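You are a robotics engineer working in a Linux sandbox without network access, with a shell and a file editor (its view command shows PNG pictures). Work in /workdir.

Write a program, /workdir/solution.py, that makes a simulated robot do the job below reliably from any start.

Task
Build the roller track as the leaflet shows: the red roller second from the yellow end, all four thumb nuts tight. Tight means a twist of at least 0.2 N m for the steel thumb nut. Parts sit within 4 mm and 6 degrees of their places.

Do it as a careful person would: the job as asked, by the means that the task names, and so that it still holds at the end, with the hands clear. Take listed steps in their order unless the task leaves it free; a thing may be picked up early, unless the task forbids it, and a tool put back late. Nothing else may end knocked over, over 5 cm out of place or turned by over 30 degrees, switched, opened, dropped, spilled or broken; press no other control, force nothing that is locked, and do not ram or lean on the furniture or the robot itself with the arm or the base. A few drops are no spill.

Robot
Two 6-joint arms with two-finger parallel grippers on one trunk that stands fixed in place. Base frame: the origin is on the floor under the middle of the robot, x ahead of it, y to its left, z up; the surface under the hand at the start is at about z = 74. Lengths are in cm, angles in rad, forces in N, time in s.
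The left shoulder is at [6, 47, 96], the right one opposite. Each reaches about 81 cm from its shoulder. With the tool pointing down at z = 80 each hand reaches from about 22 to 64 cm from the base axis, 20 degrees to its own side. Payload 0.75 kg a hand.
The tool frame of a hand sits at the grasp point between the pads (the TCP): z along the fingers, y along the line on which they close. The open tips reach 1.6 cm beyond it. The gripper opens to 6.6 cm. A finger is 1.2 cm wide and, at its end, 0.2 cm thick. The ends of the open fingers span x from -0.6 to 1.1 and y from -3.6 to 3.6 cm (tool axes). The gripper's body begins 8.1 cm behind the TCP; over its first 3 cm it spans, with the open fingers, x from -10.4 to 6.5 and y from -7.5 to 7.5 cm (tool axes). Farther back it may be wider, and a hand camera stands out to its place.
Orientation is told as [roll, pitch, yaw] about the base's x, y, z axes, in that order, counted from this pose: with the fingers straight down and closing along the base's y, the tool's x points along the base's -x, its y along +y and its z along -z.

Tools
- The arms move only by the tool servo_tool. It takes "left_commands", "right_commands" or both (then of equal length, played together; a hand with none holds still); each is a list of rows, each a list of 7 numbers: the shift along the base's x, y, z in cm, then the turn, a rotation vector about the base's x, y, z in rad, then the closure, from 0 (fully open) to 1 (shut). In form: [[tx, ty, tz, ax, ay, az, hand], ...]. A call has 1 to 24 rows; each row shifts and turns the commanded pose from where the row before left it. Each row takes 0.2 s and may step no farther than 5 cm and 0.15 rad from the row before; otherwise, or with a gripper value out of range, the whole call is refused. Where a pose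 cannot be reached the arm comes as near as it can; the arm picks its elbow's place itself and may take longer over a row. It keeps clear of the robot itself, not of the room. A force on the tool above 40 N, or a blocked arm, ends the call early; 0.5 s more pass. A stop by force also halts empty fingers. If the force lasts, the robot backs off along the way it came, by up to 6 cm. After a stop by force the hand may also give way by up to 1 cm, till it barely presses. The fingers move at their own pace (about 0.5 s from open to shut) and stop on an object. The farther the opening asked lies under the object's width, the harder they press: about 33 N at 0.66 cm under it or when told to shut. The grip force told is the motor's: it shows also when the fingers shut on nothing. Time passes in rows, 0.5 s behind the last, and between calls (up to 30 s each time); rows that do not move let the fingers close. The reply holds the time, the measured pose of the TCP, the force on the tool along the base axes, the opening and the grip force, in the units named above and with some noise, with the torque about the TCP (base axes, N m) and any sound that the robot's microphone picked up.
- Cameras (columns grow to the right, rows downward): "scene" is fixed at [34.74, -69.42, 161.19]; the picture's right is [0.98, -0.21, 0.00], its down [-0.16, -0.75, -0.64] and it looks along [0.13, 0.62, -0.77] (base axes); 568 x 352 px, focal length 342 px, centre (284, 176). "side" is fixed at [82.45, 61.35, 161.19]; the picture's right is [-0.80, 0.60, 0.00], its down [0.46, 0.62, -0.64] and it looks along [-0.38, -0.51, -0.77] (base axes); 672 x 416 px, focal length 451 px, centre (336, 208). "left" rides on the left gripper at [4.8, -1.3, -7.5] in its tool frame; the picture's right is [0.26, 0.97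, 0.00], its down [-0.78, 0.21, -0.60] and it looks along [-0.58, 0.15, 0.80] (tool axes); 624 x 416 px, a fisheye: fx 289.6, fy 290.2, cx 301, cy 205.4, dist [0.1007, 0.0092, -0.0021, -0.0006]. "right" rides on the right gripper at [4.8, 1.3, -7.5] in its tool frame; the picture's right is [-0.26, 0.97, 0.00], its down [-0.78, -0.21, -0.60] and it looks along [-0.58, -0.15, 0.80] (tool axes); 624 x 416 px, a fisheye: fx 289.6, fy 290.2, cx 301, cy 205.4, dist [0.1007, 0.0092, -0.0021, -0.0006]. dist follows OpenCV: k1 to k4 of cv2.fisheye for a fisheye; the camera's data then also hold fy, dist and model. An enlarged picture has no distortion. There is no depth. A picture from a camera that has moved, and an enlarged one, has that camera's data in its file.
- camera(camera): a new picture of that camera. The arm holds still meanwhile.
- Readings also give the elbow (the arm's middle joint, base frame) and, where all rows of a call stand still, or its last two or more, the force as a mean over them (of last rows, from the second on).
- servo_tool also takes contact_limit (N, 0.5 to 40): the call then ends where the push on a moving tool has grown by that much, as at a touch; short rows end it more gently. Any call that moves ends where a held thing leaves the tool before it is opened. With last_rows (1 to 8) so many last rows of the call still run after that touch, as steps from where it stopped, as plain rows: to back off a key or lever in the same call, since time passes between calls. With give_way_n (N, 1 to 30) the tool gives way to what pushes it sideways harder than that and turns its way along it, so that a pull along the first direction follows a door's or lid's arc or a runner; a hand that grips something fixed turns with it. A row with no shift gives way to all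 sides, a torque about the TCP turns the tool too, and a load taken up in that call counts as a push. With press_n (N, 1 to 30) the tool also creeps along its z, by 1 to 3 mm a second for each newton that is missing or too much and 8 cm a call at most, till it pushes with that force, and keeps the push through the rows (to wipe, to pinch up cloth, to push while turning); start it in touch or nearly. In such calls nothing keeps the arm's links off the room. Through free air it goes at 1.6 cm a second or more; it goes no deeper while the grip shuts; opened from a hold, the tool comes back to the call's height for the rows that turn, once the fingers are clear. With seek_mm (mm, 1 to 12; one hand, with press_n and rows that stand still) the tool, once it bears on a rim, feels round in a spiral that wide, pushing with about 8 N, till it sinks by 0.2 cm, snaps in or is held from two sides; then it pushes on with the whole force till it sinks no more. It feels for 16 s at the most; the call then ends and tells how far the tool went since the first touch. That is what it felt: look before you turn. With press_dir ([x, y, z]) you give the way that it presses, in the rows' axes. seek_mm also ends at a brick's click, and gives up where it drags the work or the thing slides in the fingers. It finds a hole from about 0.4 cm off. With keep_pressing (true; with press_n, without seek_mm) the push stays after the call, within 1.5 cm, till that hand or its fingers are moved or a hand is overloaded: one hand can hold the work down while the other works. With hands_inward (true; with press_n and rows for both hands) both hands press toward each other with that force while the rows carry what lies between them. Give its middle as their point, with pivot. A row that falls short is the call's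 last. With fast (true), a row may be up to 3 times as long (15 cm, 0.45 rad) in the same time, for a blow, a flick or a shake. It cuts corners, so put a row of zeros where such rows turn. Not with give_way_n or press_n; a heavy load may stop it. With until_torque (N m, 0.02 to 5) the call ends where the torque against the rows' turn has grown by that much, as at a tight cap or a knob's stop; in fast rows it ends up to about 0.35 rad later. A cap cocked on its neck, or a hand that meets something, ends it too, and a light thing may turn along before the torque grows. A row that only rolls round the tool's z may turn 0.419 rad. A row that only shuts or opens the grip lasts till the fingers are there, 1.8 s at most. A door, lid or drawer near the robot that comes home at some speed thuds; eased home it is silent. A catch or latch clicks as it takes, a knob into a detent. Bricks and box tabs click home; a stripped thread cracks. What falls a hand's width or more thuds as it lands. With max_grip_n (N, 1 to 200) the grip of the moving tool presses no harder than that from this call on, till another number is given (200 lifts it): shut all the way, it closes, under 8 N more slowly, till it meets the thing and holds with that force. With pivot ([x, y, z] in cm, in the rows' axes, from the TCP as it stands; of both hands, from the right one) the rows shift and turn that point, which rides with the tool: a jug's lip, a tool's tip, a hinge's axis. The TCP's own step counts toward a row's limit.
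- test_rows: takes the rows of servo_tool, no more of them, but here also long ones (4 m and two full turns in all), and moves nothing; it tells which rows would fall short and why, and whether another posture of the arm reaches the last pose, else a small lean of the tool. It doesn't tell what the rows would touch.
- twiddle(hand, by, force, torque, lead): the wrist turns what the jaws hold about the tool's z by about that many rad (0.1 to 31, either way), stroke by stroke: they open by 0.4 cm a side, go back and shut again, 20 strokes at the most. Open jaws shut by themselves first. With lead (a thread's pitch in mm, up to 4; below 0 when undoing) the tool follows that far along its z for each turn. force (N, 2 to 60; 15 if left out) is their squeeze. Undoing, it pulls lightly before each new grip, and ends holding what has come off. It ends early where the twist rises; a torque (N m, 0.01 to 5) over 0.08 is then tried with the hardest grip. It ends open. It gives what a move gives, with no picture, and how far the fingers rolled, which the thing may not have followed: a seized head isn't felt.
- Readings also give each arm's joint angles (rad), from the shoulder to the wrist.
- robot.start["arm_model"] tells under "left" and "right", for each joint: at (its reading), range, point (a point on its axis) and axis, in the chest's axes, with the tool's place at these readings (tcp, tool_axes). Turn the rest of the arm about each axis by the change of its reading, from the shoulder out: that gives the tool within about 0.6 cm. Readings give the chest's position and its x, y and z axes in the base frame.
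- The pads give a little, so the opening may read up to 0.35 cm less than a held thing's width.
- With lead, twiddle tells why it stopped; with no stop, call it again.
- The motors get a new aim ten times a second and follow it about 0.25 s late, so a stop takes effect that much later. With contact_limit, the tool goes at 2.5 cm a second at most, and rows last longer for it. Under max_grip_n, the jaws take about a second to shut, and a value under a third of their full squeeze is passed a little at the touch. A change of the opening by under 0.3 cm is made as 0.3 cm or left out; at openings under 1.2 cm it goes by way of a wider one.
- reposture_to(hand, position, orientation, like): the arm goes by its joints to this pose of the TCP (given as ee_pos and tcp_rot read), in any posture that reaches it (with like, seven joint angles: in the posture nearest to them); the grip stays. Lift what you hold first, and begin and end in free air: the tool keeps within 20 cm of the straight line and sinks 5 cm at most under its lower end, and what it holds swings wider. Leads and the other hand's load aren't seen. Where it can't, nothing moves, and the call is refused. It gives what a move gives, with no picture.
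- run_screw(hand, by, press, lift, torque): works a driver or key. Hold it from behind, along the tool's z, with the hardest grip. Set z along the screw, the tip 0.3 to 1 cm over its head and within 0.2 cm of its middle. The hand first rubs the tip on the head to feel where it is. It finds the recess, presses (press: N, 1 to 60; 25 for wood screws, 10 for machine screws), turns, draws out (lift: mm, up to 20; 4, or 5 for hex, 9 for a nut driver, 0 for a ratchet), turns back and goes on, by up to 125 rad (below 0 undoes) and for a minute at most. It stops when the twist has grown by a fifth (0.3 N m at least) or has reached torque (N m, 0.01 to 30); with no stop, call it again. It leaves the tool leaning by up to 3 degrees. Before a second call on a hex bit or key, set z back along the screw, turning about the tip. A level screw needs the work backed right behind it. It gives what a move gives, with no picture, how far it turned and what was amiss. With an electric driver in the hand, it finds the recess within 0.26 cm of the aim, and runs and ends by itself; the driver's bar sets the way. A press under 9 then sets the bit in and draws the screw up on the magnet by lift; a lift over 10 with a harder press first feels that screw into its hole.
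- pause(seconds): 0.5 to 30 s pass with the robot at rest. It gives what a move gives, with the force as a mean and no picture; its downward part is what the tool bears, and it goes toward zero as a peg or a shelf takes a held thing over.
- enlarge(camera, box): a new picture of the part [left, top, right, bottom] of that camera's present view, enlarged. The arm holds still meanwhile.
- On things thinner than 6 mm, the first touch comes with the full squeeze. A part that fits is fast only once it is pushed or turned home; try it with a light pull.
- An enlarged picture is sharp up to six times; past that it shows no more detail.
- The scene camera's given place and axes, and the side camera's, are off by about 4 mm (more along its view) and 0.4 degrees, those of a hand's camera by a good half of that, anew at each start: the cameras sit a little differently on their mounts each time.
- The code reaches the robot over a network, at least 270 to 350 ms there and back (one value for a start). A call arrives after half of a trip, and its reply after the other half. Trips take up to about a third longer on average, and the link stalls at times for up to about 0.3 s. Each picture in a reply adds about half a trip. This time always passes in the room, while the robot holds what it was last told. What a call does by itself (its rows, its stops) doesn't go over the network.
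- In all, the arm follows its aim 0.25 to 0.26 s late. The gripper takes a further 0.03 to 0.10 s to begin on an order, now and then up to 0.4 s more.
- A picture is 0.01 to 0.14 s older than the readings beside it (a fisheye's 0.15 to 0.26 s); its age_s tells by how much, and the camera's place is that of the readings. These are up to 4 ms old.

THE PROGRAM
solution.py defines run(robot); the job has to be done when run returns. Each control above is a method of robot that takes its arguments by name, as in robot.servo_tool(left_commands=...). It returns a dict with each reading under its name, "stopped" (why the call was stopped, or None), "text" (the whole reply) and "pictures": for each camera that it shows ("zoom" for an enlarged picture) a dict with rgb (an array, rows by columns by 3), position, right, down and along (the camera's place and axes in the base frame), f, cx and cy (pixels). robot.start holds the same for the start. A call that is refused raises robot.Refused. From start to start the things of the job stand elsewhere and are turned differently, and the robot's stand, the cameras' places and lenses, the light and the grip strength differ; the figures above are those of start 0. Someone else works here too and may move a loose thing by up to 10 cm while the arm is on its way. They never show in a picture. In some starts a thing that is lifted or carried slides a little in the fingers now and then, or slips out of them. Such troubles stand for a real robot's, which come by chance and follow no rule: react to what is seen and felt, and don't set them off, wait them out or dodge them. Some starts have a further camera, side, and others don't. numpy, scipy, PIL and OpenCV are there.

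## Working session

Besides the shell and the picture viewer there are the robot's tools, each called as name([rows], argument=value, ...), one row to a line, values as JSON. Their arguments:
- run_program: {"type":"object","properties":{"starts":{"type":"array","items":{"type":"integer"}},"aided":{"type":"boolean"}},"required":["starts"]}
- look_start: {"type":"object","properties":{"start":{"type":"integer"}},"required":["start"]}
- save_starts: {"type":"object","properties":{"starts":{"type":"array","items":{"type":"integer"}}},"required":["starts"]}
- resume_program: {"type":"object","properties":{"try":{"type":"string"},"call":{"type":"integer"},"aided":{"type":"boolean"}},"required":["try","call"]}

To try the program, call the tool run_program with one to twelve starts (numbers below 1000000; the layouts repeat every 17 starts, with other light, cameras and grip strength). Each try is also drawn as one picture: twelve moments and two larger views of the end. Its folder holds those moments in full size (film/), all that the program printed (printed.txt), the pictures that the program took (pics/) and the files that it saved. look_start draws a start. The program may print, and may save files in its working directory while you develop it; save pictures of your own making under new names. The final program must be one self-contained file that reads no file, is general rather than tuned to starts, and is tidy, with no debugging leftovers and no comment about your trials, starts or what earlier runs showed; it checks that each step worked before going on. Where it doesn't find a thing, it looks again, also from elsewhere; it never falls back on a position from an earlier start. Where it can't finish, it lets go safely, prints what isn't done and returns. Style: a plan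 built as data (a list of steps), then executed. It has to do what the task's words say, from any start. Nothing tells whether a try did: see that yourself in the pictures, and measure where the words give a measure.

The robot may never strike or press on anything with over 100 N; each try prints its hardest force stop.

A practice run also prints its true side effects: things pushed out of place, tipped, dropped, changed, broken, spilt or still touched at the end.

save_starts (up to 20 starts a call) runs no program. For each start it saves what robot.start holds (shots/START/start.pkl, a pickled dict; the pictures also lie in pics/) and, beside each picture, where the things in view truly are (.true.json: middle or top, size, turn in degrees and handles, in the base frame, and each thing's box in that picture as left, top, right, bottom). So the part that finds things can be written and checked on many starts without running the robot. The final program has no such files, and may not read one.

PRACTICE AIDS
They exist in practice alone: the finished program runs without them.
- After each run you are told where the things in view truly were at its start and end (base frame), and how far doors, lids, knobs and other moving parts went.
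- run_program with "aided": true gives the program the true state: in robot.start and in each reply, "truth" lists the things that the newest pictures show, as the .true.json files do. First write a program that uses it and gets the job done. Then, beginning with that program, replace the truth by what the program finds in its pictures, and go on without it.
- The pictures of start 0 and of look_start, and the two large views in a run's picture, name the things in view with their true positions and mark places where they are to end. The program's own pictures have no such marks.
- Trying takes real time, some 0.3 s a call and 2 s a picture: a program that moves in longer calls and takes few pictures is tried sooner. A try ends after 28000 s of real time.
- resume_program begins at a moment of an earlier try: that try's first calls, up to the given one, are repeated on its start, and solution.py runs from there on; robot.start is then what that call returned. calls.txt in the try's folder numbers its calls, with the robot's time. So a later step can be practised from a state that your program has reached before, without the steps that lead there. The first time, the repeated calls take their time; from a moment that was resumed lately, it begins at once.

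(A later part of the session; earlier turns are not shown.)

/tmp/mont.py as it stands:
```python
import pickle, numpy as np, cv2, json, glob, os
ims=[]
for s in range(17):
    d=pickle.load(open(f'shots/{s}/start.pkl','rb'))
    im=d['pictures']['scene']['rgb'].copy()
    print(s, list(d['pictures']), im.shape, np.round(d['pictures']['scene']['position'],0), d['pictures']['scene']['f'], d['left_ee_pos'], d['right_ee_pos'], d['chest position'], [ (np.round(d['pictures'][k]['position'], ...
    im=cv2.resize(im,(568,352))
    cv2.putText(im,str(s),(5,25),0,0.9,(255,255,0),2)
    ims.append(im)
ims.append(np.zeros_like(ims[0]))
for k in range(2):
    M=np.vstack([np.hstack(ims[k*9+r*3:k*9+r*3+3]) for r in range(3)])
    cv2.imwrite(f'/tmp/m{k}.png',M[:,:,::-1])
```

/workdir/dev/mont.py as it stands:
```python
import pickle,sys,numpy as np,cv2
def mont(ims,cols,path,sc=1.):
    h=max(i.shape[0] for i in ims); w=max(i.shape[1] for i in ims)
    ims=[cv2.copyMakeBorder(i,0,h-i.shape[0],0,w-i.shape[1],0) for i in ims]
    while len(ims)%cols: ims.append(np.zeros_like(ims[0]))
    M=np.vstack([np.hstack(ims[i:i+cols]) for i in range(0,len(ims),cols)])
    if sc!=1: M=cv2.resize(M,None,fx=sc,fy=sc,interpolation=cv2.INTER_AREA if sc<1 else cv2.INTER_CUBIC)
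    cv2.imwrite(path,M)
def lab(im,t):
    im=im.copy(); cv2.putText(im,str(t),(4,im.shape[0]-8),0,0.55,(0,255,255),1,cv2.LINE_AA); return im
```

```bash
cd /workdir/dev/src; cat f_watch*
```

```text
# ---------------------------------------------------------------- looking

EMPTY_HEIGHT = 86.5
FRAME_SEEN = 0.52
# Poses of the left hand (x, y, z, pitch) from which it sees its half of the table; the right hand's are mirrored.
OUTER_VIEWS = ((30, 44, 104, 0.35), (40, 44, 104, 0.1), (52, 44, 102, -0.05))
INNER_VIEWS = ((44, 13, 101, -0.2), (36, 12, 103, 0.05), (30, 12, 104, 0.3))
# Poses from the frame's middle (x, y, z, yaw) that show the errors of the wrist.
FRAME_VIEWS = ((-8, 18, 16, -1.57), (-6, 8, 16, 1.3))


class Watcher:
    """Keeps the calibration and the bench up to date from the pictures of the hand cameras."""

    def __init__(self, robot):
        self.rig = Rig(robot)
        self.calibration = self.rig.calibration
        self.bench = Bench(self.calibration)
        self.calibrated = False
        self.unsure = None      # the part that may or may not be in its seat
        self.doubts = []        # the places where a part did not look right

    def camera(self, picture):
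        return self.calibration.camera(picture.hand, picture.joints)

    def obstacles(self, picture, but):
        """The shapes that may hide something, with their poses in the camera's axes."""
        view, hand_view = inverse(self.camera(picture)), inverse(self.calibration.mount(picture.hand))
        return [(part.kind.shape, view @ self.bench.place_of(part)) for part in self.bench.lying(but)] \
            + [(part.kind.shape, hand_view @ part.held) for part in self.bench.parts if part.held is not None]

    def see_frame(self, picture, least=60):
        """Fits the frame, with the bars on it, and corrects the calibration by it.

        Gives the share of its edges that showed, or None if too little of it is in view.
        """
        def locate():
            return inverse(self.camera(picture)) @ self.calibration.frame()

        shape = frame_shape()
        for part in self.bench.parts:
            if part.mounted and part.kind.round_about is None:
                shape.include(part.kind.shape, part.seat)
        obstacles, guess = self.obstacles(picture, None), locate()
        if len(Outline(picture, shape, guess, obstacles).points) < least:
            return None
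        looseness = self.calibration.looseness(locate) + spread(0.06, 0.004, inverse(guess))
        fit = search_shape(picture, shape, guess, looseness, obstacles)
        if fit.count and fit.quality < 0.7:
            again = search_shape(picture, shape, fit.placed, looseness, obstacles)
            fit = again if again.quality > fit.quality else fit
        if fit.count and fit.quality < FRAME_SEEN:
            nudged = search_shape(picture, shape, guess, looseness + spread(0.25, 0.012, inverse(guess)), obstacles)
            if nudged.quality > max(fit.quality + 0.2, FRAME_SEEN):
                fit = nudged
                self.calibration.loosen_frame(0.25, 0.012)
        report("  frame", picture.hand, "q %.2f n %d" % (fit.quality, fit.count), to_twist(inverse(guess) @ fit.placed) * (10, 10, 10, 1e3, 1e3, 1e3))
        picture.fits.append((shape, fit.placed, obstacles))
        if fit.quality >= FRAME_SEEN and fit.count >= 0.8 * least:
            self.calibration.observe(locate, fit)
        return fit.quality

    def check_frame(self, picture):
        """Tells whether the picture confirms the frame's place; raises Trouble if it speaks against it."""
        quality = self.see_frame(picture)
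        if quality is not None and quality < 0.3:
            raise Trouble("the frame is not where it was")
        return quality is not None and quality >= FRAME_SEEN

    def see_part(self, picture, part, guess, least=0.5, shift=0.5, rise=0.12):
        """Where a part lies that is thought to be near a pose; None if it is not seen there."""
        kind, camera = part.kind, self.camera(picture)
        guess = inverse(camera) @ guess
        looseness = spread((shift, shift, 0.3 if kind.round_about == 0 else rise),
                           (0.008, 0.008, 0.001 if kind is NUT else 0.05))
        obstacles = self.obstacles(picture, part) + [(frame_shape(), inverse(camera) @ self.calibration.frame())]
        fit = search_shape(picture, kind.shape, guess, looseness, obstacles)
        report("  part", kind.name, "q %.2f n %d" % (fit.quality, fit.count), to_twist(inverse(guess) @ fit.placed) * (10, 10, 10, 1e3, 1e3, 1e3))
        picture.fits.append((kind.shape, fit.placed, obstacles))
        return kind.upright(camera @ fit.placed) if fit.quality >= least and fit.count >= 30 else None

    @staticmethod
    def holes_shown(picture, kind, placed):
        """The share of the rims of a part's holes that show where they belong; the pose is in the camera's axes."""
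        holes = Shape()
        holes.edges = kind.shape.edges[kind.shape.holes]
        outline = Outline(picture, holes, placed, ())
        if len(outline.points) < 8:
            return float(kind.round_about == 0)
        offsets, found = outline.match(2)
        return np.mean(found & (np.abs(offsets) < 1.5))

    def stands_upright(self, picture, kind, placed):
        """Tells whether a part that is seen at a pose shows its holes there, and a nut its smooth face."""
        placed = inverse(self.camera(picture)) @ placed
        holes = self.holes_shown(picture, kind, placed)
        report("  holes %.2f" % holes)
        if kind is not NUT:
            return holes > 0.7
        upright, flipped = (search_shape(picture, kind.shape, placed @ pose(axes=rotation(angle * Y)),
                                         spread((0.3, 0.3, 0.1), 0.005), enough=0.9).quality for angle in (0, np.pi))
        return holes > 0.93 and upright > flipped + 0.3

    def is_seated(self, pictures, part, least=0.38):
        """Tells whether one of the clearest pictures shows a part in its seat."""
        kind, seat = part.kind, self.bench.seat_of(part)
        run = THREAD * (kind is NUT and not part.tight)
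        for picture in self.clearest(pictures, kind, seat)[:3]:
            seen = self.see_part(picture, part, shifted(seat, -run / 3 * Z), least, 0.3, 0.2 + run / 6)
            if seen is not None:
                shift, turn = misplacement(kind, seen, shifted(seat, np.clip(seen[2, 3] - seat[2, 3], -run, 0) * Z))
                report("   seated", kind.name, "%.2f %.3f" % (shift, turn))
                if shift < 0.4 and turn < 0.1:
                    return True
        return False

    def look_round(self, hand, place):
        """Pictures of a place from several sides."""
        arm, pictures = self.rig.arms[hand], []
        self.park(self.rig.arms[OTHER[hand]])
        outward = np.arctan2(*(place - SHOULDER[hand])[1::-1])
        for yaw in outward + np.array([-2.4, -0.8, 0.8, 2.4]):
            tool = upright_tool(place, yaw)
            tool = shifted(tool, 3 * tool[:3, 0])
            pictures.append(self.look_from(arm, shifted(tool, self.clear_rise(tool, 5.5) * Z), 0))
        return pictures

    def clear_rise(self, tool, least):
        """How high above a pose the wide open hand clears all things."""
        points = carry(tool, hand_points(FULL_OPENING + 1))
        return max(least, np.max(cell_values(self.bench.heights(), points) - points[:, 2]) + 1.0)

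    def examine(self, part, hand):
        """Finds out how a part lies; gives its yaw and the angle by which it is tipped."""
        pictures = self.look_round(hand, part.placed[:3, 3])
        kind, views = part.kind, [inverse(self.camera(picture)) for picture in pictures]
        options = []
        for angle in kind.tip_angles:
            yaws = np.arange(12) * np.pi / 6 if kind is NUT and 0 < angle < np.pi else [heading(part.placed)]
            for yaw, (picture, view) in itertools.product(yaws, zip(pictures, views)):
                guess = kind.tipped(*part.placed[:2, 3], yaw, angle)
                level = inverse(guess) @ flat(*guess[:2, 3], yaw, guess[2, 3])
                looseness = spread((0.6, 0.6, 0.12), (0.01, 0.01, 0.2 if len(yaws) > 1 else 0.03), level)
                fit = search_shape(picture, kind.shape, view @ guess, looseness, draws=800, tries=2)
                options.append((fit.quality, angle, inverse(view) @ fit.placed))
        scored = []
        for _, angle, placed in sorted(options, key=lambda option: -option[0])[:30]:
            fits = [fit_shape(picture, kind.shape, view @ placed, spread(0.1, 0.03), (3, 2, 1.5))
                    for picture, view in zip(pictures, views)]
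            holes = max(self.holes_shown(picture, kind, fit.placed) for picture, fit in zip(pictures, fits))
            scored.append((np.mean([fit.quality for fit in fits]) - 0.4 * (angle == 0) * (1 - holes), angle, placed))
        quality, angle, placed = max(scored, key=lambda option: option[0])
        report("  examine", kind.name, ["%.2f" % max([q for q, b, _ in scored if a == b], default=0) for a in kind.tip_angles])
        if quality < (0.4 if kind is NUT else 0.58):
            raise Trouble(f"the {kind.name} is not where it was")
        yaw = heading(placed @ pose(axes=rotation(np.multiply(-angle, kind.tip_axis))))
        part.placed = kind.tipped(*placed[:2, 3], yaw, angle)
        return yaw, angle

    def see_held(self, picture, part):
        """Fits the part in the hand, where it may have slid or swung between the pads, and notes how it sits there."""
        kind, mount, best = part.kind, self.calibration.mount(picture.hand), None
        shape, picture = (nut_face(), picture.unmasked()) if kind is NUT else (kind.shape, picture)
        tries = [(0.0, (0.3, 0.1, 0.25), 0.06), (0.0, (1.0, 0.1, 0.5), 0.25)]
        tries += [(swing, (0.2, 0.1, 0.2), 0.15) for swing in (0.3, -0.3, 0.6, -0.6) if kind is NUT]
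        for swing, shifts, turn in tries:
            if best is None or best.quality < 0.65:
                held = pose(PAD, rotation(swing * Y)) @ shifted(part.held, -PAD)
                looseness = spread(shifts, (0.01, turn, 0.02), inverse(held) @ pose(PAD))
                fit = search_shape(picture, shape, inverse(mount) @ held, looseness)
                best = fit if best is None or fit.quality > best.quality + 0.12 else best
        report("  held", kind.name, "q %.2f n %d" % (best.quality, best.count), to_twist(pose(-PAD) @ mount @ best.placed @ inverse(part.held) @ pose(PAD)) * (10, 10, 10, 1e3, 1e3, 1e3), (mount @ best.placed)[:3, 3], "holes %.2f" % self.holes_shown(picture, kind, best.placed))
        picture.fits.append((shape, best.placed, ()))
        if best.quality < 0.45 or best.count < 15:
            raise Trouble(f"the {kind.name} is not seen in the hand")
        part.held = mount @ best.placed

    def park(self, arm):
        rest = upright_tool((30, 44 * SIDE[arm.hand], 102))
        if (arm.tool[1, 3] * SIDE[arm.hand] < 41) or arm.tool[2, 3] < 98 or arm.tool[0, 3] > 35:
            arm.follow(arm.route(rest, EMPTY_HEIGHT, 4.8))

    def look_from(self, arm, tool, height=90):
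        arm.order_opening(FULL_OPENING)
        arm.follow(arm.route(leaned(arm.hand, tool), max(height, EMPTY_HEIGHT), 4.8))
        return arm.look()

    def find_frame(self, pictures):
        """Follows the frame in these pictures, or else searches each of them for it."""
        def shown(picture):
            placed = inverse(self.camera(picture)) @ self.calibration.frame()
            return len(Outline(picture, frame_shape(), placed, ()).points)

        def seen(picture):
            return (self.see_frame(picture, 200) or 0) >= FRAME_SEEN

        first = None
        if self.calibrated:
            self.calibration.loosen_frame(0.2, 0.01)
            first = next(filter(seen, sorted(pictures, key=shown, reverse=True)[:2]), None)
        if first is None:
            guesses = [(*View(picture, self.camera(picture)).frame_guess(), picture) for picture in pictures]
            for _, placed, picture in sorted(guesses, key=lambda guess: -guess[0])[:4]:
                report("  guess", picture.hand, "%.2f" % _, placed[:2, 3], round(np.degrees(heading(placed))))
                self.calibration.put_frame(placed, 1.5, 0.04)
                if seen(picture):
                    first = picture
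                    break
            else:
                raise Trouble("the frame is not found")
        for picture in sorted(pictures, key=shown, reverse=True):
            if picture is not first:
                self.see_frame(picture, 200)

    def find_parts(self, overview, kind, free, pictures, trust):
        """Gives each loose part of a kind a place where one is seen; the leftmost goes to the leftmost seat.

        Colours alone count where they score above `trust`, since a part that has fallen may lie in any way.
        """
        def accept(guess, least):
            for picture in self.clearest(pictures, kind, guess)[:2 if least <= 0.5 else 1]:
                placed = self.see_part(picture, parts[0], guess, least)
                if placed is not None:
                    places.append(placed)
                    paint(scores, footprint(placed, 1.3 * length + 1, width + 1.6), 0)
                    paint(free, footprint(placed, length + 1, width + 1.6), 0)
                    return True
            return False

        parts = sorted(self.bench.loose(kind), key=lambda part: self.bench.seat_of(part)[1, 3])
        if not parts:
            return
        (length, width, height), places, doubtful = kind.size, [], []
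        (scores, yaws), earlier = overview.candidates(kind), [part.placed for part in parts if part.placed is not None]
        for part in parts:
            part.placed = None
        for _ in range(len(parts) + 8):
            best = np.unravel_index(np.argmax(scores * free), GRID)
            score = scores[best]
            if len(places) + sum(other > score + 0.25 for other, _ in doubtful) >= len(parts):
                break
            guess = flat(*CELL_PLACES[best], yaws[best], TABLE + (1.9 if kind.round_about == 0 else height / 2))
            report("  candidate", kind.name, "%.2f" % scores[best], guess[:2, 3])
            if not accept(guess, max(0.5, 1.27 - score)):
                doubtful += [(score, guess)] * int(score > trust)
                paint(scores, footprint(guess, 1.3 * length, width + 1), 0)
        for guess in earlier:
            if len(places) + len(doubtful) < len(parts) and cell_values(free, guess[:3, 3]):
                report("  earlier", kind.name, guess[:2, 3])
                accept(guess, 0.65)
        places += [guess for _, guess in doubtful]
        for part, placed in zip(parts, sorted(places[:len(parts)], key=lambda placed: placed[1, 3])):
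            part.placed = placed

    def clearest(self, pictures, kind, placed):
        """The pictures, sorted by how whole and how near they would show a part at a pose."""
        def clearness(picture):
            in_camera = inverse(self.camera(picture)) @ placed
            rim = carry(in_camera, np.c_[footprint(np.eye(4), *kind.size[:2]), np.zeros(4)])
            shown = picture.shows(picture.project(np.linspace(rim[:2], rim[2:], 9)), 8)
            return shown.mean() ** 2 / np.linalg.norm(in_camera[:3, 3])

        return sorted(pictures, key=clearness, reverse=True)

    def take_stock(self, pictures, trust):
        bench, frame, screen = self.bench, self.calibration.frame(), Shape()
        if self.unsure and not self.unsure.mounted:
            self.unsure.mounted = self.is_seated(pictures, self.unsure, 0.5)
        top = STUD_TOP if any(part.mounted for part in bench.parts) else WALL_TOP + 0.2
        x, y = FRAME_LENGTH + 0.2, FRAME_OUTER + 0.2
        screen.boxes.append(((-x, -y, 0), (x, y, top)))
        overview = Overview([View(picture, self.camera(picture), screen, frame) for picture in pictures])
        bare, bench.table = overview.bare()
        free = np.uint8(distances(bench.table == 0) > 1)
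        paint(free, footprint(frame, 2 * FRAME_LENGTH + 1.5, 2 * FRAME_OUTER + 1.5), 0)
        for kind in (RAIL, END_STOP, RED_ROLLER, PLAIN_ROLLER, ENTRY_BLOCK, NUT):
            self.find_parts(overview, kind, free, pictures, trust)
        bench.map_ground(bare, overview.share("dark", TABLE + 0.7) > 0.5)

    def survey(self):
        """Looks over the whole table with both hands, and again from other places while anything is missing."""
        pictures = []
        for arm in self.rig.arms.values():
            arm.fix_command()
        for shift, trust in ((0, 0.88), (5, 0.55)):
            for hand, arm in self.rig.arms.items():
                self.park(self.rig.arms[OTHER[hand]])
                pictures += [self.look_from(arm, upright_tool((x + shift / 2, (y + shift) * SIDE[hand], z - shift),
                                                              (shift / 10 - 0.26) * SIDE[hand], pitch))
                             for x, y, z, pitch in (OUTER_VIEWS + INNER_VIEWS)[::int(SIDE[hand])]]
            self.find_frame(pictures[-12:])
            if not self.calibrated:
                for picture in self.frame_views(FRAME_VIEWS):
                    self.see_frame(picture)
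                self.calibrated = True
            self.take_stock(pictures, trust)
            missing = [part.kind.name for part in self.bench.parts if self.bench.place_of(part) is None]
            if not missing:
                return
        raise Trouble("not found: " + ", ".join(missing))

    def frame_views(self, views):
        for hand, arm in reversed(self.rig.arms.items()):
            self.park(self.rig.arms[OTHER[hand]])
            for x, y, z, yaw in views:
                place = self.calibration.frame()[:3, 3] + (x, y * SIDE[hand], z)
                yield self.look_from(arm, upright_tool(place, yaw * SIDE[hand]))
```

```bash
cd /workdir/dev/src; cat g_hands* h_plan*
```

```text
# ---------------------------------------------------------------- handling

STROKE = 2.7
TIGHT = 0.2
WRIST_FRICTION = 0.05
# Poses from the frame's middle (x, y, z, yaw) that show it well once it stands near.
NEAR_VIEWS = ((0, 10, 18, 0), (0, 18, 14, -1.57))


class Builder(Watcher):
    """The actions that the plan is made of. Each checks its own outcome and raises Trouble if it failed."""

    def hover(self, hand, tool, least):
        """Brings the open hand over a pose, clear of all things, and takes a picture from there."""
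        arm, rise = self.rig.arms[hand], self.clear_rise(tool, least)
        self.park(self.rig.arms[OTHER[hand]])
        arm.order_opening(FULL_OPENING)
        arm.follow(arm.route(within_reach(hand, shifted(tool, rise * Z)), EMPTY_HEIGHT))
        return arm.look()

    def grip(self, arm, part, take):
        """Lowers the hand round a part and shuts it."""
        kind, held = part.kind, inverse(take) @ part.placed
        width = np.ptp(carry(held, kind.hull())[:, 1]) if kind.round_about is None else kind.size[1]
        arm.open_to(min(width + 1.3, FULL_OPENING))
        for rise, tolerance in ((kind.size[2] / 2 - kind.tips + 1.5, 0.25), (0, 0.16)):
            arm.move(shifted(take, rise * Z))
            arm.settle(shifted(take, rise * Z), tolerance, tries=2)
        arm.open_to(0)
        report("   opening", "%.2f" % arm.opening, self.rig.reply[arm.hand + "_gripper_force"], 10 * (arm.tool - take)[:3, 3])
        if abs(arm.opening - kind.gripped - width + kind.size[1]) > 0.14:
            raise Trouble(f"the grip on the {kind.name} failed")
        part.held, part.holder, part.taken, part.opening = inverse(arm.tool) @ part.placed, arm, arm.tool, arm.opening
        part.held[1, 3] = 0

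    def take(self, part, target, mounting=False):
        """Grips a part so that it can be left at the target; gives the arm and the tool's pose there.

        A part that does not look right has most likely been moved. Only if it is found there again has it tipped over.
        """
        kind = part.kind
        doubted = any(np.linalg.norm(place - part.placed[:2, 3]) < 2 for place in self.doubts)
        for examined in (False, True):
            hold = self.bench.best_hold(part, part.placed, target, mounting)
            if hold is None:
                raise Trouble(f"no hand can carry the {kind.name} there")
            report("TAKE", kind.name, hold.hand, "%.2f" % hold.cost, part.placed[:3, 3], "to", target[:3, 3], "mounting" * mounting)
            picture = self.hover(hold.hand, hold.take, 4.5)
            seen = self.see_part(picture, part, part.placed, 0.42, 0.6, 0.2)
            if seen is not None and (examined or self.stands_upright(picture, kind, seen)):
                arm, take = self.rig.arms[hold.hand], seen @ inverse(part.placed) @ hold.take
                part.placed = seen
                self.grip(arm, part, take)
                picture = self.look_at_held(arm, part)
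                holes = self.holes_shown(picture, kind, inverse(self.calibration.mount(arm.hand)) @ part.held)
                if doubted or kind is NUT or kind is RAIL and not mounting or holes > 0.2:
                    return arm, hold.leave
                self.let_go(arm, part, 1.0)
            if examined or not doubted:
                break
            self.put_right(part, hold.hand)
        self.doubts.append(part.placed[:2, 3])
        raise Trouble(f"the {kind.name} is not where it was")

    def put_right(self, part, hand):
        """Looks at a part from all sides, and turns it upright if it has tipped over."""
        for _ in range(5):
            yaw, angle = self.examine(part, hand)
            if angle == 0:
                return
            hold = self.bench.turning_hold(part, yaw, angle)
            if hold is None:
                break
            self.turn_over(part, hold)
            hand = hold.hand
        raise Trouble(f"the {part.kind.name} cannot be set upright")

    def turn_over(self, part, hold):
        arm = self.rig.arms[hold.hand]
        report("TURN", part.kind.name, hold.hand, "%.2f" % hold.cost, hold.take[:3, 3], hold.take[:3, 2], hold.leave[:3, 3], hold.leave[:3, 2])
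        self.hover(hold.hand, hold.take, 4.5)
        self.grip(arm, part, hold.take)
        self.carry_to(arm, part, shifted(hold.leave, CLEARANCE * Z))
        self.touch_down(arm, part, hold.leave)
        part.placed, part.held = arm.tool @ part.held, None
        arm.open_to(arm.opening + 0.9)
        arm.move(shifted(arm.tool, -3 * arm.tool[:3, 2]), 0.7)
        self.withdraw(arm, arm.opening)

    def withdraw(self, arm, opening):
        arm.open_to(opening)
        arm.move(within_reach(arm.hand, shifted(arm.tool, 4.5 * Z)))

    def let_go(self, arm, part, gap):
        part.placed, part.held = part.kind.upright(arm.tool @ part.held), None
        self.withdraw(arm, part.kind.size[1] + gap)

    def look_at_held(self, arm, part):
        if abs(arm.opening - part.opening) > 0.5:
            raise Trouble(f"the {part.kind.name} has slipped out of the hand")
        picture = arm.look()
        self.see_held(picture, part)
        return picture

    def carry_to(self, arm, part, goal):
        tools = self.bench.low_way(arm, part, goal)
        report("   carry", len(tools), np.array([tool[2, 3] for tool in tools]))
        first, last = within_reach(arm.hand, tools[0]), within_reach(arm.hand, tools[-1])
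        arm.follow(arm.line(arm.tool, first, 1.5) + arm.through(tools[1:]) + arm.line(last, goal, 1.5))

    def bring_over(self, arm, part, leave, rise):
        """Carries the held part to above its target, and measures there how it sits in the hand."""
        self.carry_to(arm, part, within_reach(arm.hand, shifted(leave, rise * Z)))
        return self.look_at_held(arm, part)

    @staticmethod
    def aim(part, target, leave):
        """The tool's pose, near the planned one, that puts the held part on its target."""
        kind, now = part.kind, leave @ part.held
        if kind.round_about is None:
            wanted = max((target @ spin for spin, _ in kind.spins()), key=lambda placed: dot(placed[:3, 0], now[:3, 0]))
        else:
            mine, its = now[:3, kind.round_about], target[:3, kind.round_about]
            wanted = pose(target[:3, 3], rotation(np.cross(mine, its) * np.sign(dot(mine, its))) @ now[:3, :3])
        if np.linalg.norm(rotation_vector(wanted[:3, :3] @ now[:3, :3].T)) > 0.3:
            raise Trouble(f"the {kind.name} has swung too far in the hand")
        return wanted @ inverse(part.held)

    def touch_down(self, arm, part, goal):
        arm.move(shifted(goal, 0.6 * Z))
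        for depth in (0.1, 0.3):
            arm.move(shifted(goal, -depth * Z), 0.7, touching=True)
            report("   lay", 10 * (arm.tool - goal)[:3, 3], arm.lead * 1000)
        if arm.tool[2, 3] > goal[2, 3] + 0.8:
            raise Trouble(f"something is in the way of the {part.kind.name}")
        arm.relax()

    def lay_down(self, arm, part, target, leave):
        self.bring_over(arm, part, leave, CLEARANCE + 0.3)
        self.touch_down(arm, part, self.aim(part, target, leave))
        self.let_go(arm, part, 1.0)

    def transfer(self, part, target):
        """Takes a part from the table and lays it down elsewhere on it."""
        arm, leave = self.take(part, target)
        self.lay_down(arm, part, target, leave)
        arm.open_to(FULL_OPENING)
        laid = flat(*part.placed[:2, 3], heading(part.placed), target[2, 3])
        part.placed = self.see_part(arm.look(), part, laid, 0.42)
        if part.placed is None:
            raise Trouble(f"the {part.kind.name} does not lie where it was laid")

    def make_ready(self, part):
        """Lays a part where it is out of the frame's way, and where the hand that will mount it can take it."""
        for _ in range(4):
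            now = self.bench.ready_cost(part, part.placed)
            cost, spot = self.bench.next_spot(part) if now > 1.5 else (np.inf, None)
            if cost >= now:
                break
            self.transfer(part, spot)
        if self.bench.ready_cost(part, part.placed) == np.inf:
            raise Trouble(f"the {part.kind.name} cannot be brought within reach")

    def lay_ready(self, kind):
        for part in sorted(self.bench.loose(kind), key=lambda part: part.placed[0, 3]):
            self.make_ready(part)

    def wiggle(self, arm, goal, radius, turn):
        """Circles round a pose that lies below the touch, and turns to and fro."""
        path = []
        for share in np.linspace(0, 1, 17):
            angle, size = 2.5 * 2 * np.pi * share, min(1, 0.45 + share, 10 * (1 - share))
            offset = size * radius * np.array([np.cos(angle), np.sin(angle), 0])
            swung = pose(goal[:3, 3] + offset, rotation(size * turn * np.sin(angle / 1.25) * Z) @ goal[:3, :3])
            path.append(self.calibration.joints(arm.hand, swung))
        arm.follow(path, touching=True)

    def line_up(self, arm, part, leave):
        """Holds the part just above its seat."""
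        kind, seat = part.kind, self.bench.seat_of(part)
        for _ in range(3):
            goal = self.aim(part, seat, leave)
            above = shifted(goal, (kind.entry + 0.4) * Z)
            arm.move(above)
            arm.settle(above, 0.11, kind.size[0] / 3, 5)
            self.look_at_held(arm, part)
            if np.linalg.norm((self.aim(part, seat, leave) - goal)[:3, 3]) < 0.15:
                break

    def height_over_seat(self, arm, part):
        """How far the higher end of the held part is seen to be above its seat."""
        self.look_at_held(arm, part)
        placed = arm.tool @ part.held
        return placed[2, 3] + part.kind.span * abs(placed[2, 0]) - self.bench.seat_of(part)[2, 3]

    def press_in(self, arm, part, leave):
        """Lowers the held part onto its pins or into its slots; tells whether it has gone home."""
        kind, seat = part.kind, self.bench.seat_of(part)
        for depth, enough in ((kind.entry - 0.7, kind.entry - 0.26), (-0.15, 0.35))[kind is NUT:]:
            offset = depth * Z
            arm.move(shifted(self.aim(part, seat, leave), offset), 1.0, touching=True)
            for radius in (0.2, 0.28, 0.35, 0.42, None):
                height = self.height_over_seat(arm, part)
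                report("   insert", kind.name, "%.1f" % depth, radius, round(height - max(depth, 0), 2), 10 * (arm.tool @ part.held - seat)[:2, 3], arm.lead * 1000)
                if height < enough:
                    break
                if radius is None:
                    return False
                # A soft arm that presses down also slides outward, so the circle is shifted against that.
                goal = self.aim(part, seat, leave)
                offset = offset + np.clip((goal - arm.tool)[:3, 3], -0.25, 0.25) * (1, 1, 0)
                self.wiggle(arm, shifted(goal, offset), radius, radius / 10)
                self.calibration.loosen_frame(0.04, 0.002)
        arm.relax()
        return True

    def set_in(self, arm, part, leave):
        kind = part.kind
        rise = 5.3 if kind is NUT else kind.entry + 2.0
        for _ in range(3):
            if not self.check_frame(self.bring_over(arm, part, leave, rise)):
                arm.move(within_reach(arm.hand, shifted(leave, (rise + 3) * Z + 6 * leave[:3, 0])))
                self.check_frame(self.look_at_held(arm, part))
            self.line_up(arm, part, leave)
            self.unsure = part
            if self.press_in(arm, part, leave):
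                return self.let_go(arm, part, 0.7)
        raise Trouble(f"the {kind.name} does not go in")

    def check_seated(self, pictures, part):
        if not self.is_seated(pictures, part):
            self.unsure, part.mounted, part.tight = part, False, False
            raise Trouble(f"the {part.kind.name} is not in its place")

    def mount(self, part):
        self.make_ready(part)
        arm, leave = self.take(part, self.bench.seat_of(part), mounting=True)
        self.set_in(arm, part, leave)
        part.mounted = True
        arm.open_to(FULL_OPENING)
        picture = arm.look()
        self.calibration.loosen_frame(0.03, 0.002)
        self.check_frame(picture)
        self.check_seated([picture], part)

    def straddle(self, arm, part, clearance, behind=0.0):
        """Sets the upright fingers round a nut on its stud, with their tips this far above the rail."""
        axes = rotation(np.cross(arm.tool[:3, 2], -Z)) @ arm.tool[:3, :3]
        place = carry(self.calibration.frame(), np.r_[part.seat[:2, 3], RAIL_TOP + clearance + FINGERTIP])
        goal = pose(place - behind * axes[:, 0], axes)
        report("   straddle", 10 * (arm.tool - goal)[:3, 3])
        if np.linalg.norm((arm.tool - goal)[:3, 3] * (1, 1, 0.7)) > 0.17:
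            arm.move(goal)
            arm.settle(goal, 0.13, 1.0)
            arm.relax()

    def wind_back(self, arm, angle):
        """Lifts the hand off the nut and turns it to a wrist angle."""
        self.withdraw(arm, 4.2)
        arm.fix_command()
        arm.roll(angle)

    def run_down(self, arm, part):
        """Spins a nut down, stroke by stroke, until it meets the rail."""
        self.wind_back(arm, -STROKE)
        for _ in range(10):
            self.straddle(arm, part, 0.6)
            arm.order_opening(0)
            stopped = arm.roll(STROKE, 0.245, until_torque=0.1)
            report("   stroke", stopped, "%.2f %.2f" % (arm.joints[5], arm.opening), self.rig.reply[arm.hand + "_ft_torque"])
            if stopped or abs(arm.opening - NUT.gripped) > 0.3:
                return
            arm.order_opening(4.2)
            arm.roll(-STROKE)

    def snug(self, arm, part):
        """Turns a nut on in short steps; gives the twist that it bore."""
        self.wind_back(arm, -0.5)
        self.straddle(arm, part, 0.35, 0.15)
        arm.order_opening(0)
        twists = [0.0]
        for angle in -0.5 + 0.06 * np.arange(1, 13):
            if arm.roll(angle, rest=3) or abs(arm.opening - NUT.gripped) > 0.14:
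                break
            twists.append(self.rig.reply[arm.hand + "_ft_torque"][2] - WRIST_FRICTION)
            if min(twists[-2:]) > 1.3 * TIGHT:
                break
        report("   snug", [round(each, 2) for each in twists], self.rig.reply[arm.hand + "_gripper_force"], arm.opening)
        return max(map(min, zip(twists, twists[1:])), default=0.0)

    def tighten(self, part):
        seat = self.bench.seat_of(part)
        hold = self.bench.best_hold(part, seat, seat, mounting=True)
        if hold is None:
            raise Trouble("no hand reaches the thumb nut")
        arm, twist = self.rig.arms[hold.hand], 0.0
        self.check_frame(self.hover(hold.hand, hold.take, 4.5))
        for margin in (1.2, 1.15, 1.1, 1.0):
            if twist < TIGHT / 2:
                self.run_down(arm, part)
            twist = max(twist, self.snug(arm, part))
            if twist >= margin * TIGHT:
                break
        self.withdraw(arm, 4.2)
        if twist < TIGHT:
            raise Trouble("the thumb nut does not get tight")
        part.tight = True
        arm.open_to(FULL_OPENING)
        picture = arm.look()
        self.check_frame(picture)
        self.check_seated([picture], part)

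    def wall_grip(self, hand):
        """The tool's pose, in the frame's axes, that pinches the near wall on this hand's side."""
        frame, heights, points = self.calibration.frame(), self.bench.heights(), hand_points(3.8)
        end, near = np.sign(frame[1, 0]) * SIDE[hand], -np.sign(frame[0, 1])
        pinch = pose((STUD_X * end, 8.65 * near, WALL_TOP - 1.4), rotation(np.pi / 2 * (1 + end) * Z))
        options = [pinch @ pose(axes=rotation(tilt * Y) @ ONTO) for tilt in np.arange(0, -0.7, -0.1)]
        return min(options, key=lambda grip: self.bench.tool_cost(hand, frame @ grip, heights, points) + 3 * grip[2, 2])

    def slide_frame(self, grips):
        """Slides the gripped frame along its way."""
        frame = self.calibration.frame()
        for place in self.bench.way[1:]:
            start, count = frame, int(np.linalg.norm((place - frame)[:2, 3]) / 4) + 1
            for share in np.linspace(0, 1, count + 1)[1:]:
                frame = between(start, place, share)
                self.calibration.put_frame(frame, 0.4, 0.02)
                paths = {arm: [arm.joints] + arm.line(arm.tool, frame @ grip, 1.0) for arm, grip in grips.items()}
                self.rig.play({arm: np.add(path, arm.lead) for arm, path in paths.items()}, touching=True)
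                if any(np.linalg.norm((arm.tool - frame @ grip)[:3, 3]) > 2 for arm, grip in grips.items()):
                    raise Trouble("the frame does not follow")

    def draw_frame(self):
        """Pinches the frame's near wall with both hands and draws it to the front of the table."""
        bench, arms = self.bench, self.rig.arms.values()
        self.survey()
        if any(bench.in_lane(part, part.placed) for part in bench.parts if not part.mounted) \
                or np.linalg.norm((self.calibration.frame() - bench.way[0])[:2, 3]) > 1.5:
            raise Trouble("the frame's way is not free")
        grips = {arm: self.wall_grip(arm.hand) for arm in arms}
        for arm in arms:
            arm.order_opening(3.8)
            arm.follow(arm.route(within_reach(arm.hand, shifted(self.calibration.frame() @ grips[arm], 7 * Z)), 90))
            self.check_frame(arm.look())
        frame = self.calibration.frame()
        for rise in (3.9, 3.9, 0, 0):
            self.rig.move({arm: shifted(frame @ grips[arm], rise * Z) for arm in arms}, 2.0)
        try:
            for arm in arms:
                arm.open_to(0)
            if any(abs(arm.opening - 2.25) > 0.3 for arm in arms):
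                raise Trouble("the grip on the frame failed")
            self.slide_frame({arm: inverse(frame) @ arm.tool for arm in arms})
        finally:
            self.rig.play({arm: arm.commands([arm.joints]) for arm in arms})
            for arm in arms:
                arm.open_to(4.2)
            self.rig.move({arm: within_reach(arm.hand, shifted(arm.tool, 9 * Z)) for arm in arms}, 2.5)
        bench.lane[:] = 0
        if sum(self.check_frame(picture) for picture in self.frame_views(NEAR_VIEWS)) < 2 or not bench.frame_is_near():
            raise Trouble("the frame has not come near enough")

    def inspect(self):
        """Looks at the finished track from both sides."""
        pictures = list(self.frame_views(NEAR_VIEWS + ((-6, 6, 16, 0),)))
        for picture in pictures:
            self.check_frame(picture)
        for part in self.bench.parts:
            self.check_seated(pictures, part)

    def free_hands(self):
        """Lays down what is still held where it was taken from, and moves both hands out of the way."""
        for part in self.bench.parts:
            if part.held is not None:
                arm = part.holder
                try:
                    if abs(arm.opening - part.opening) < 0.5:
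                        self.carry_to(arm, part, within_reach(arm.hand, shifted(part.taken, (CLEARANCE + 1) * Z)))
                        self.touch_down(arm, part, part.taken)
                finally:
                    part.held = None
        for arm in self.rig.arms.values():
            if arm.tool[2, 3] < EMPTY_HEIGHT + 3:
                self.withdraw(arm, min(max(arm.opening, 2.4) + 1.0, FULL_OPENING))
            arm.order_opening(FULL_OPENING)
        for arm in self.rig.arms.values():
            self.park(arm)


# ---------------------------------------------------------------- the plan

TRIES_PER_STEP = 7


@dataclass(eq=False)
class Step:
    """One thing to do. A step is passed over while `done` holds."""
    title: str
    action: Callable
    done: Callable = lambda: False


def build_plan(builder):
    bench = builder.bench
    plan = [Step("find the frame and the parts", builder.survey),
            Step("find a way for the frame", bench.plan_drag, bench.frame_is_near)]
    plan += [Step(f"lay each {kind.name} ready", partial(builder.lay_ready, kind), bench.frame_is_near)
             for kind in (RAIL, END_STOP, ENTRY_BLOCK, NUT, RED_ROLLER, PLAIN_ROLLER)]
    plan += [Step("draw the frame nearer", builder.draw_frame, bench.frame_is_near)]
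    for kind in LEAFLET:
        for number, part in enumerate((part for part in bench.parts if part.kind is kind), 1):
            name = f"{kind.name} {number}"
            plan.append(Step(f"mount {name}", partial(builder.mount, part), partial(getattr, part, "mounted")))
            if kind is NUT:
                plan.append(Step(f"tighten {name}", partial(builder.tighten, part), partial(getattr, part, "tight")))
    return plan + [Step("check the track", builder.inspect)]


def work_through(plan):
    """Does the steps that are not done yet; gives the one that failed, or None."""
    for step in plan:
        if not step.done():
            try:
                report("STEP", step.title)
                step.action()
            except Trouble as trouble:
                print(f"{step.title}: {trouble}")
                report("TROUBLE", step.title, trouble)
                return step
    return None


def execute(plan, builder):
    """After a failed step the hands are freed and the plan is taken up from the top, with a fresh look."""
    failures = Counter()
    while True:
        failed = work_through(plan)
        for _ in range(2):
            if work_through([Step("free the hands", builder.free_hands)]) is None:
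                break
        failures[failed] += 1
        if failed is None or failures[failed] == TRIES_PER_STEP:
            return failed


def run(robot):
    builder = Builder(robot)
    plan = build_plan(builder)
    failed = execute(plan, builder)
    if failed is None:
        print("The roller track is built, and its four thumb nuts are tight.")
    else:
        print("Not done: " + "; ".join(step.title for step in plan[plan.index(failed):] if not step.done()))
```

```bash
cd /workdir; sed -n '/^ 535 /,$p' runs/027_start1006/report.txt | grep -v "  frame " | cut -c1-200 | head -120; ls runs/027_start1006 runs/027_start1006/film; cat dev/v.py
```

```text
 535  883.8   candidate rail 1.00 [54.2 54. ]
 535  883.8   part rail q 0.97 n 272 [ 0.4  1.5  0.7  3.2 -0.9  3.2]
 535  883.8   candidate rail 0.99 [ 43.5 -50.8]
 535  883.8   part rail q 0.77 n 289 [-2.5  0.3  0.1  3.6  2.9 14.7]
 535  883.8   candidate entry block 0.72 [ 40. -32.]
 535  883.8   part entry block q 0.28 n 134 [ -0.6   0.5  -0.   -0.1  -0.1 -15.1]
 535  883.8   candidate entry block 0.58 [ 31.8 -63.5]
 535  883.8   part entry block q 0.25 n 134 [-0.2 13.8 -1.2 -0.2 -0.2 -4.5]
 535  883.8   candidate entry block 0.57 [ 60.  -63.5]
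 535  883.8   part entry block q 0.27 n 141 [ 2.8 -0.1  0.1 -0.1  0.1 -0.7]
 535  883.8   candidate entry block 0.56 [ 39.8 -63.5]
 535  883.8   part entry block q 0.34 n 134 [ 0.3 -7.2  0.2  0.3  0.1 -2.1]
 535  883.8   candidate entry block 0.54 [48.8 38.5]
 535  883.8   part entry block q 0.33 n 141 [ -0.3   4.   -0.1  -0.4  -0.  -26.3]
 535  883.8   candidate entry block 0.53 [ 50.5 -36. ]
 535  883.8   part entry block q 0.38 n 141 [  3.2 -12.2  -0.5   0.5  -0.7  34.1]
 535  883.8   candidate entry block 0.53 [43.8 27.5]
 535  883.8   part entry block q 0.35 n 141 [  0.2   3.3  -0.2  -0.4   0.4 -24.3]
 535  883.8   candidate entry block 0.53 [ 52.  -63.5]
 535  883.8   part entry block q 0.31 n 134 [-1.3 -6.   0.2  0.1 -0.1  0.8]
 535  883.8   candidate entry block 0.50 [ 54.5 -21.5]
 535  883.8   part entry block q 0.34 n 125 [-3.2 -5.3  0.1  0.1 -0.3 31. ]
 535  883.8   earlier entry block [ 41.8 -42. ]
 535  883.8   part entry block q 0.00 n 125 [0. 0. 0. 0. 0. 0.]
 535  883.8   candidate thumb nut 1.00 [38.8 48. ]
 535  883.8   part thumb nut q 1.00 n 95 [ 0.5  0.  -0.4 -0.1  0.1  0. ]
 535  883.8   candidate thumb nut 1.00 [ 31.2 -37.5]
 535  883.8   part thumb nut q 1.00 n 89 [-0.2  2.   0.2  0.4 -0.2 -0. ]
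 535  883.8   candidate thumb nut 1.00 [29.8 32.8]
 535  883.8   part thumb nut q 0.87 n 103 [1.2 2.8 0.2 0.1 0.6 0. ]
 535  883.8   candidate thumb nut 1.00 [ 53.5 -43.8]
 535  883.8   part thumb nut q 0.94 n 96 [-0.5  1.1 -0.3 -0.   0.2  0. ]
 560  921.8   candidate rail 1.00 [54.2 54. ]
 560  921.8   part rail q 0.99 n 283 [ 1.5  1.1  0.8  2.6 -2.8  2.8]
 560  921.8   candidate rail 0.99 [ 43.5 -50.8]
 560  921.8   part rail q 1.00 n 240 [-1.4  0.1  0.4  0.   0.1 15.3]
 560  921.8   candidate entry block 0.62 [ 40. -32.]
 560  921.8   part entry block q 0.24 n 141 [  0.8   0.9  -0.   -0.1  -0.6 -31. ]
 560  921.8   candidate entry block 0.59 [ 77.  -63.2]
 560  921.8   part entry block q 0.33 n 141 [ 0.8 -2.3  0.2  0.  -1.2  1.2]
 560  921.8   candidate entry block 0.53 [48. 23.]
 560  921.8   part entry block q 0.38 n 141 [  7.5  -3.8   0.    0.4  -0.  -21. ]
 560  921.8   candidate entry block 0.53 [43.8 27.5]
 560  921.8   part entry block q 0.35 n 141 [  8.1  -2.3   0.8  -0.7  -2.1 -22.1]
 560  921.8   candidate entry block 0.52 [48.8 38.8]
 560  921.8   part entry block q 0.33 n 141 [ -0.3   1.5  -0.   -0.3  -0.  -26.5]
 560  921.8   candidate entry block 0.52 [ 54.5 -21.5]
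 560  921.8   part entry block q 0.34 n 125 [ 2.7 -4.6 -0.1  0.3 -0.1 31.4]
 560  921.8   candidate entry block 0.50 [ 42.  -63.2]
 560  921.8   part entry block q 0.25 n 135 [-1.2 -3.6  0.1  0.2  0.  -2.7]
 560  921.8   candidate entry block 0.50 [ 51.  -36.5]
 560  921.8   part entry block q 0.38 n 141 [  8.  -15.9  -0.7   0.4   1.  -51.1]
 560  921.8   candidate entry block 0.50 [ 51.5 -63.2]
 560  921.8   part entry block q 0.27 n 134 [ 1.8 -2.2  0.1  0.1  0.  -0.7]
 560  921.8   candidate thumb nut 1.00 [38.8 48. ]
 560  921.8   part thumb nut q 0.97 n 86 [ 1.3 -0.8  0.3  0.   0.1 -0. ]
 560  921.8   candidate thumb nut 1.00 [ 31.2 -37.5]
 560  921.8   part thumb nut q 0.80 n 97 [-1.1  2.8  0.2  0.3  0.2  0. ]
 560  921.8   candidate thumb nut 1.00 [30. 33.]
 560  921.8   part thumb nut q 0.89 n 98 [-0.6 -0.4  0.3 -0.9  0.  -0. ]
 560  921.8   candidate thumb nut 1.00 [ 53.5 -43.8]
 560  921.8   part thumb nut q 0.94 n 96 [-0.4  1.1 -0.3 -0.   0.2  0. ]
 560  921.8 STEP mount entry block 1
 560  921.8 TAKE entry block right 0.04 [ 40.  -32.   75.3] to [ 33.9 -15.8  78.3] mounting
 562  933.8   part entry block q 0.38 n 114 [   2.1    2.4   -0.    -0.1    0.3 -138.7]
 562  933.8 TROUBLE mount entry block 1 the entry block is not where it was
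 562  933.8 STEP free the hands
 565  939.5 STEP find the frame and the parts
 592  973.8   candidate rail 1.00 [54.2 54. ]
 592  973.8   part rail q 0.96 n 270 [0.4 1.3 0.5 2.8 0.8 1.8]
 592  973.8   candidate rail 0.99 [ 43.5 -50.8]
 592  973.8   part rail q 0.84 n 283 [-1.5  0.1  0.4  2.7  4.  15.8]
 592  973.8   candidate entry block 0.71 [ 40. -32.]
 592  973.8   part entry block q 0.40 n 134 [  1.9  -2.3   0.2  -0.4  -1.1 -43. ]
 592  973.8   candidate entry block 0.60 [ 59.  -63.5]
 592  973.8   part entry block q 0.20 n 141 [-2.4 -3.   0.1 -0.3  0.9 53.5]
 592  973.8   candidate entry block 0.59 [ 37.2 -63.5]
 592  973.8   part entry block q 0.27 n 134 [ 0.9 -1.5  0.   0.1  0.  -1.5]
 592  973.8   candidate entry block 0.55 [48.5 38.5]
 592  973.8   part entry block q 0.34 n 141 [  2.2   4.   -0.   -0.3   0.2 -29.7]
 592  973.8   candidate entry block 0.54 [ 51.  -63.5]
 592  973.8   part entry block q 0.32 n 132 [-1.4 -5.8  0.2 -0.2 -0.1 -1.9]
 592  973.8   candidate entry block 0.54 [ 50.5 -36.2]
 592  973.8   part entry block q 0.38 n 141 [  4.  -13.9  -0.5   0.4   0.4  34.3]
 592  973.8   candidate entry block 0.53 [43.8 27.5]
 592  973.8   part entry block q 0.36 n 138 [  0.4   0.   -0.1   0.2   0.7 -22.2]
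 592  973.8   candidate entry block 0.52 [ 54.5 -21.5]
 592  973.8   part entry block q 0.37 n 130 [ 2.3 -4.5 -0.1  0.8 -0.1 31.6]
 592  973.8   candidate entry block 0.49 [53. 34.]
 592  973.8   part entry block q 0.33 n 141 [ -0.2  -5.5   0.    0.2   0.2 -21.6]
 592  973.8   earlier entry block [ 40. -32.]
 592  973.8   part entry block q 0.26 n 134 [ 1.9  2.3 -0.2 -0.3  0.   9.4]
 592  973.8   candidate thumb nut 1.00 [38.8 48. ]
 592  973.8   part thumb nut q 0.98 n 95 [ 0.6  0.  -0.4 -0.   0.1  0. ]
 592  973.8   candidate thumb nut 1.00 [ 31.5 -37.5]
 592  973.8   part thumb nut q 0.96 n 94 [-2.8  1.7  0.2  0.5 -0.2 -0. ]
 592  973.8   candidate thumb nut 1.00 [30. 33.]
 592  973.8   part thumb nut q 0.84 n 103 [-0.7  1.1  0.1  0.5 -0.1  0. ]
 592  973.8   candidate thumb nut 1.00 [ 53.5 -43.8]
 592  973.8   part thumb nut q 0.93 n 96 [ 0.1  1.1 -0.3  0.1  0.3 -0. ]
 617 1012.5   candidate rail 1.00 [54.2 54. ]
 617 1012.5   part rail q 0.99 n 283 [ 2.1  1.6  1.1  3.1 -3.5  3.1]
 617 1012.5   candidate rail 0.98 [ 43.5 -50.8]
 617 1012.5   part rail q 1.00 n 240 [-1.5  0.8  0.4  0.  -0.3 16. ]
 617 1012.5   candidate entry block 0.62 [ 40. -32.]
 617 1012.5   part entry block q 0.21 n 141 [  1.4   0.8  -0.1  -0.   -0.6 -19.7]
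 617 1012.5   candidate entry block 0.56 [ 75.  -63.2]
 617 1012.5   part entry block q 0.27 n 141 [ 1.4 -2.4  0.2  0.1 -0.2 -2.2]
 617 1012.5   candidate entry block 0.55 [ 58.8 -63.2]
 617 1012.5   part entry block q 0.28 n 141 [ 0.3 -2.5  0.1 -0.  -0.1 -3.6]
 617 1012.5   candidate entry block 0.53 [ 49.2 -63.2]
 617 1012.5   part entry block q 0.28 n 134 [-2.1 -7.5  0.4 -0.  -0.  -1.9]
 617 1012.5   candidate entry block 0.53 [43.8 27.5]
 617 1012.5   part entry block q 0.35 n 141 [  8.   -2.2   0.8  -0.9  -2.  -22.4]
 617 1012.5   candidate entry block 0.53 [48.8 38.8]
 617 1012.5   part entry block q 0.34 n 141 [ -0.3   1.5  -0.   -0.2   0.  -29.4]
 617 1012.5   candidate entry block 0.52 [ 54.5 -21.5]
 617 1012.5   part entry block q 0.33 n 125 [ 2.5 -5.1 -0.1  0.2 -0.2 31.5]
 617 1012.5   candidate entry block 0.52 [48. 23.]
 617 1012.5   part entry block q 0.38 n 141 [  7.4  -3.9  -0.    0.2   0.  -23.2]
runs/027_start1006:
calls.txt
film
film.png
looks.pkl
pics
printed.txt
report.txt
solution.py
state_0037.pkl
state_0063.pkl
state_0066.pkl
state_0093.pkl
state_0112.pkl
state_0120.pkl
state_0123.pkl
state_0150.pkl
state_0190.pkl
state_0269.pkl
state_0325.pkl
state_0349.pkl
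state_0371.pkl
state_0395.pkl
state_0419.pkl
state_0444.pkl
state_0468.pkl
state_0496.pkl
state_0505.pkl
state_0508.pkl
state_0560.pkl
state_0562.pkl
state_0565.pkl
state_0617.pkl
state_0628.pkl
state_0631.pkl
state_0683.pkl
state_0694.pkl
state_0697.pkl
state_0749.pkl
state_0760.pkl
state_0763.pkl
state_0815.pkl
state_0826.pkl
state_0829.pkl
state_0881.pkl
state_0892.pkl

runs/027_start1006/film:
00_0s.png
01_48s.png
02_106s.png
03_157s.png
04_228s.png
05_369s.png
06_511s.png
07_783s.png
08_915s.png
09_1079s.png
10_1347s.png
11_1552s.png
# usage: v.py run_dir call[,call..] [cols] [scale] [crop]
import sys,pickle,cv2,numpy as np
from mont import *
def looks(d):
    L=[]
    with open('/workdir/runs/'+d+'/looks.pkl','rb') as f:
        while 1:
            try: L.append(pickle.load(f))
            except EOFError: break
    return L
if __name__=='__main__':
    ims=[]; sc=float(sys.argv[3]) if len(sys.argv)>3 else 1; crop=eval(sys.argv[4]) if len(sys.argv)>4 else None
    for spec in sys.argv[1].split('+'):
      d,cs=spec.split(':'); L={m['call']:m for m in looks(d)}
      for c in cs.split(','):
        raw=c.endswith('r'); m=L[int(c.rstrip('r'))]; im=cv2.imdecode(m['shot']['rgb'],1)[:,:,::-1]; im=cv2.resize(im,None,fx=sc,fy=sc,interpolation=cv2.INTER_CUBIC)
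        for (px,T),col in zip([] if raw else m['fits'],[(255,0,255),(0,255,0),(255,255,0),(0,0,255)]*20):
            for u in px: cv2.circle(im,tuple(np.round(((u+.5)*sc-.5)*16).astype(int)),9,col,-1,cv2.LINE_AA,4)
        if crop: im=im[int(crop[1]*sc):int(crop[3]*sc),int(crop[0]*sc):int(crop[2]*sc)].copy()
        cv2.putText(im,d[-3:]+':'+c,(4,14),0,.5,(0,255,255),1); ims.append(im)
    n=int(sys.argv[2]) if len(sys.argv)>2 else 2
    h=max(i.shape[0] for i in ims); w=max(i.shape[1] for i in ims)
    ims=[np.pad(i,((0,h-i.shape[0]),(0,w-i.shape[1]),(0,0))) for i in ims]
    while len(ims)%n: ims.append(ims[0]*0)
    cv2.imwrite('/tmp/v.png',np.vstack([np.hstack(ims[i:i+n]) for i in range(0,len(ims),n)]))
```

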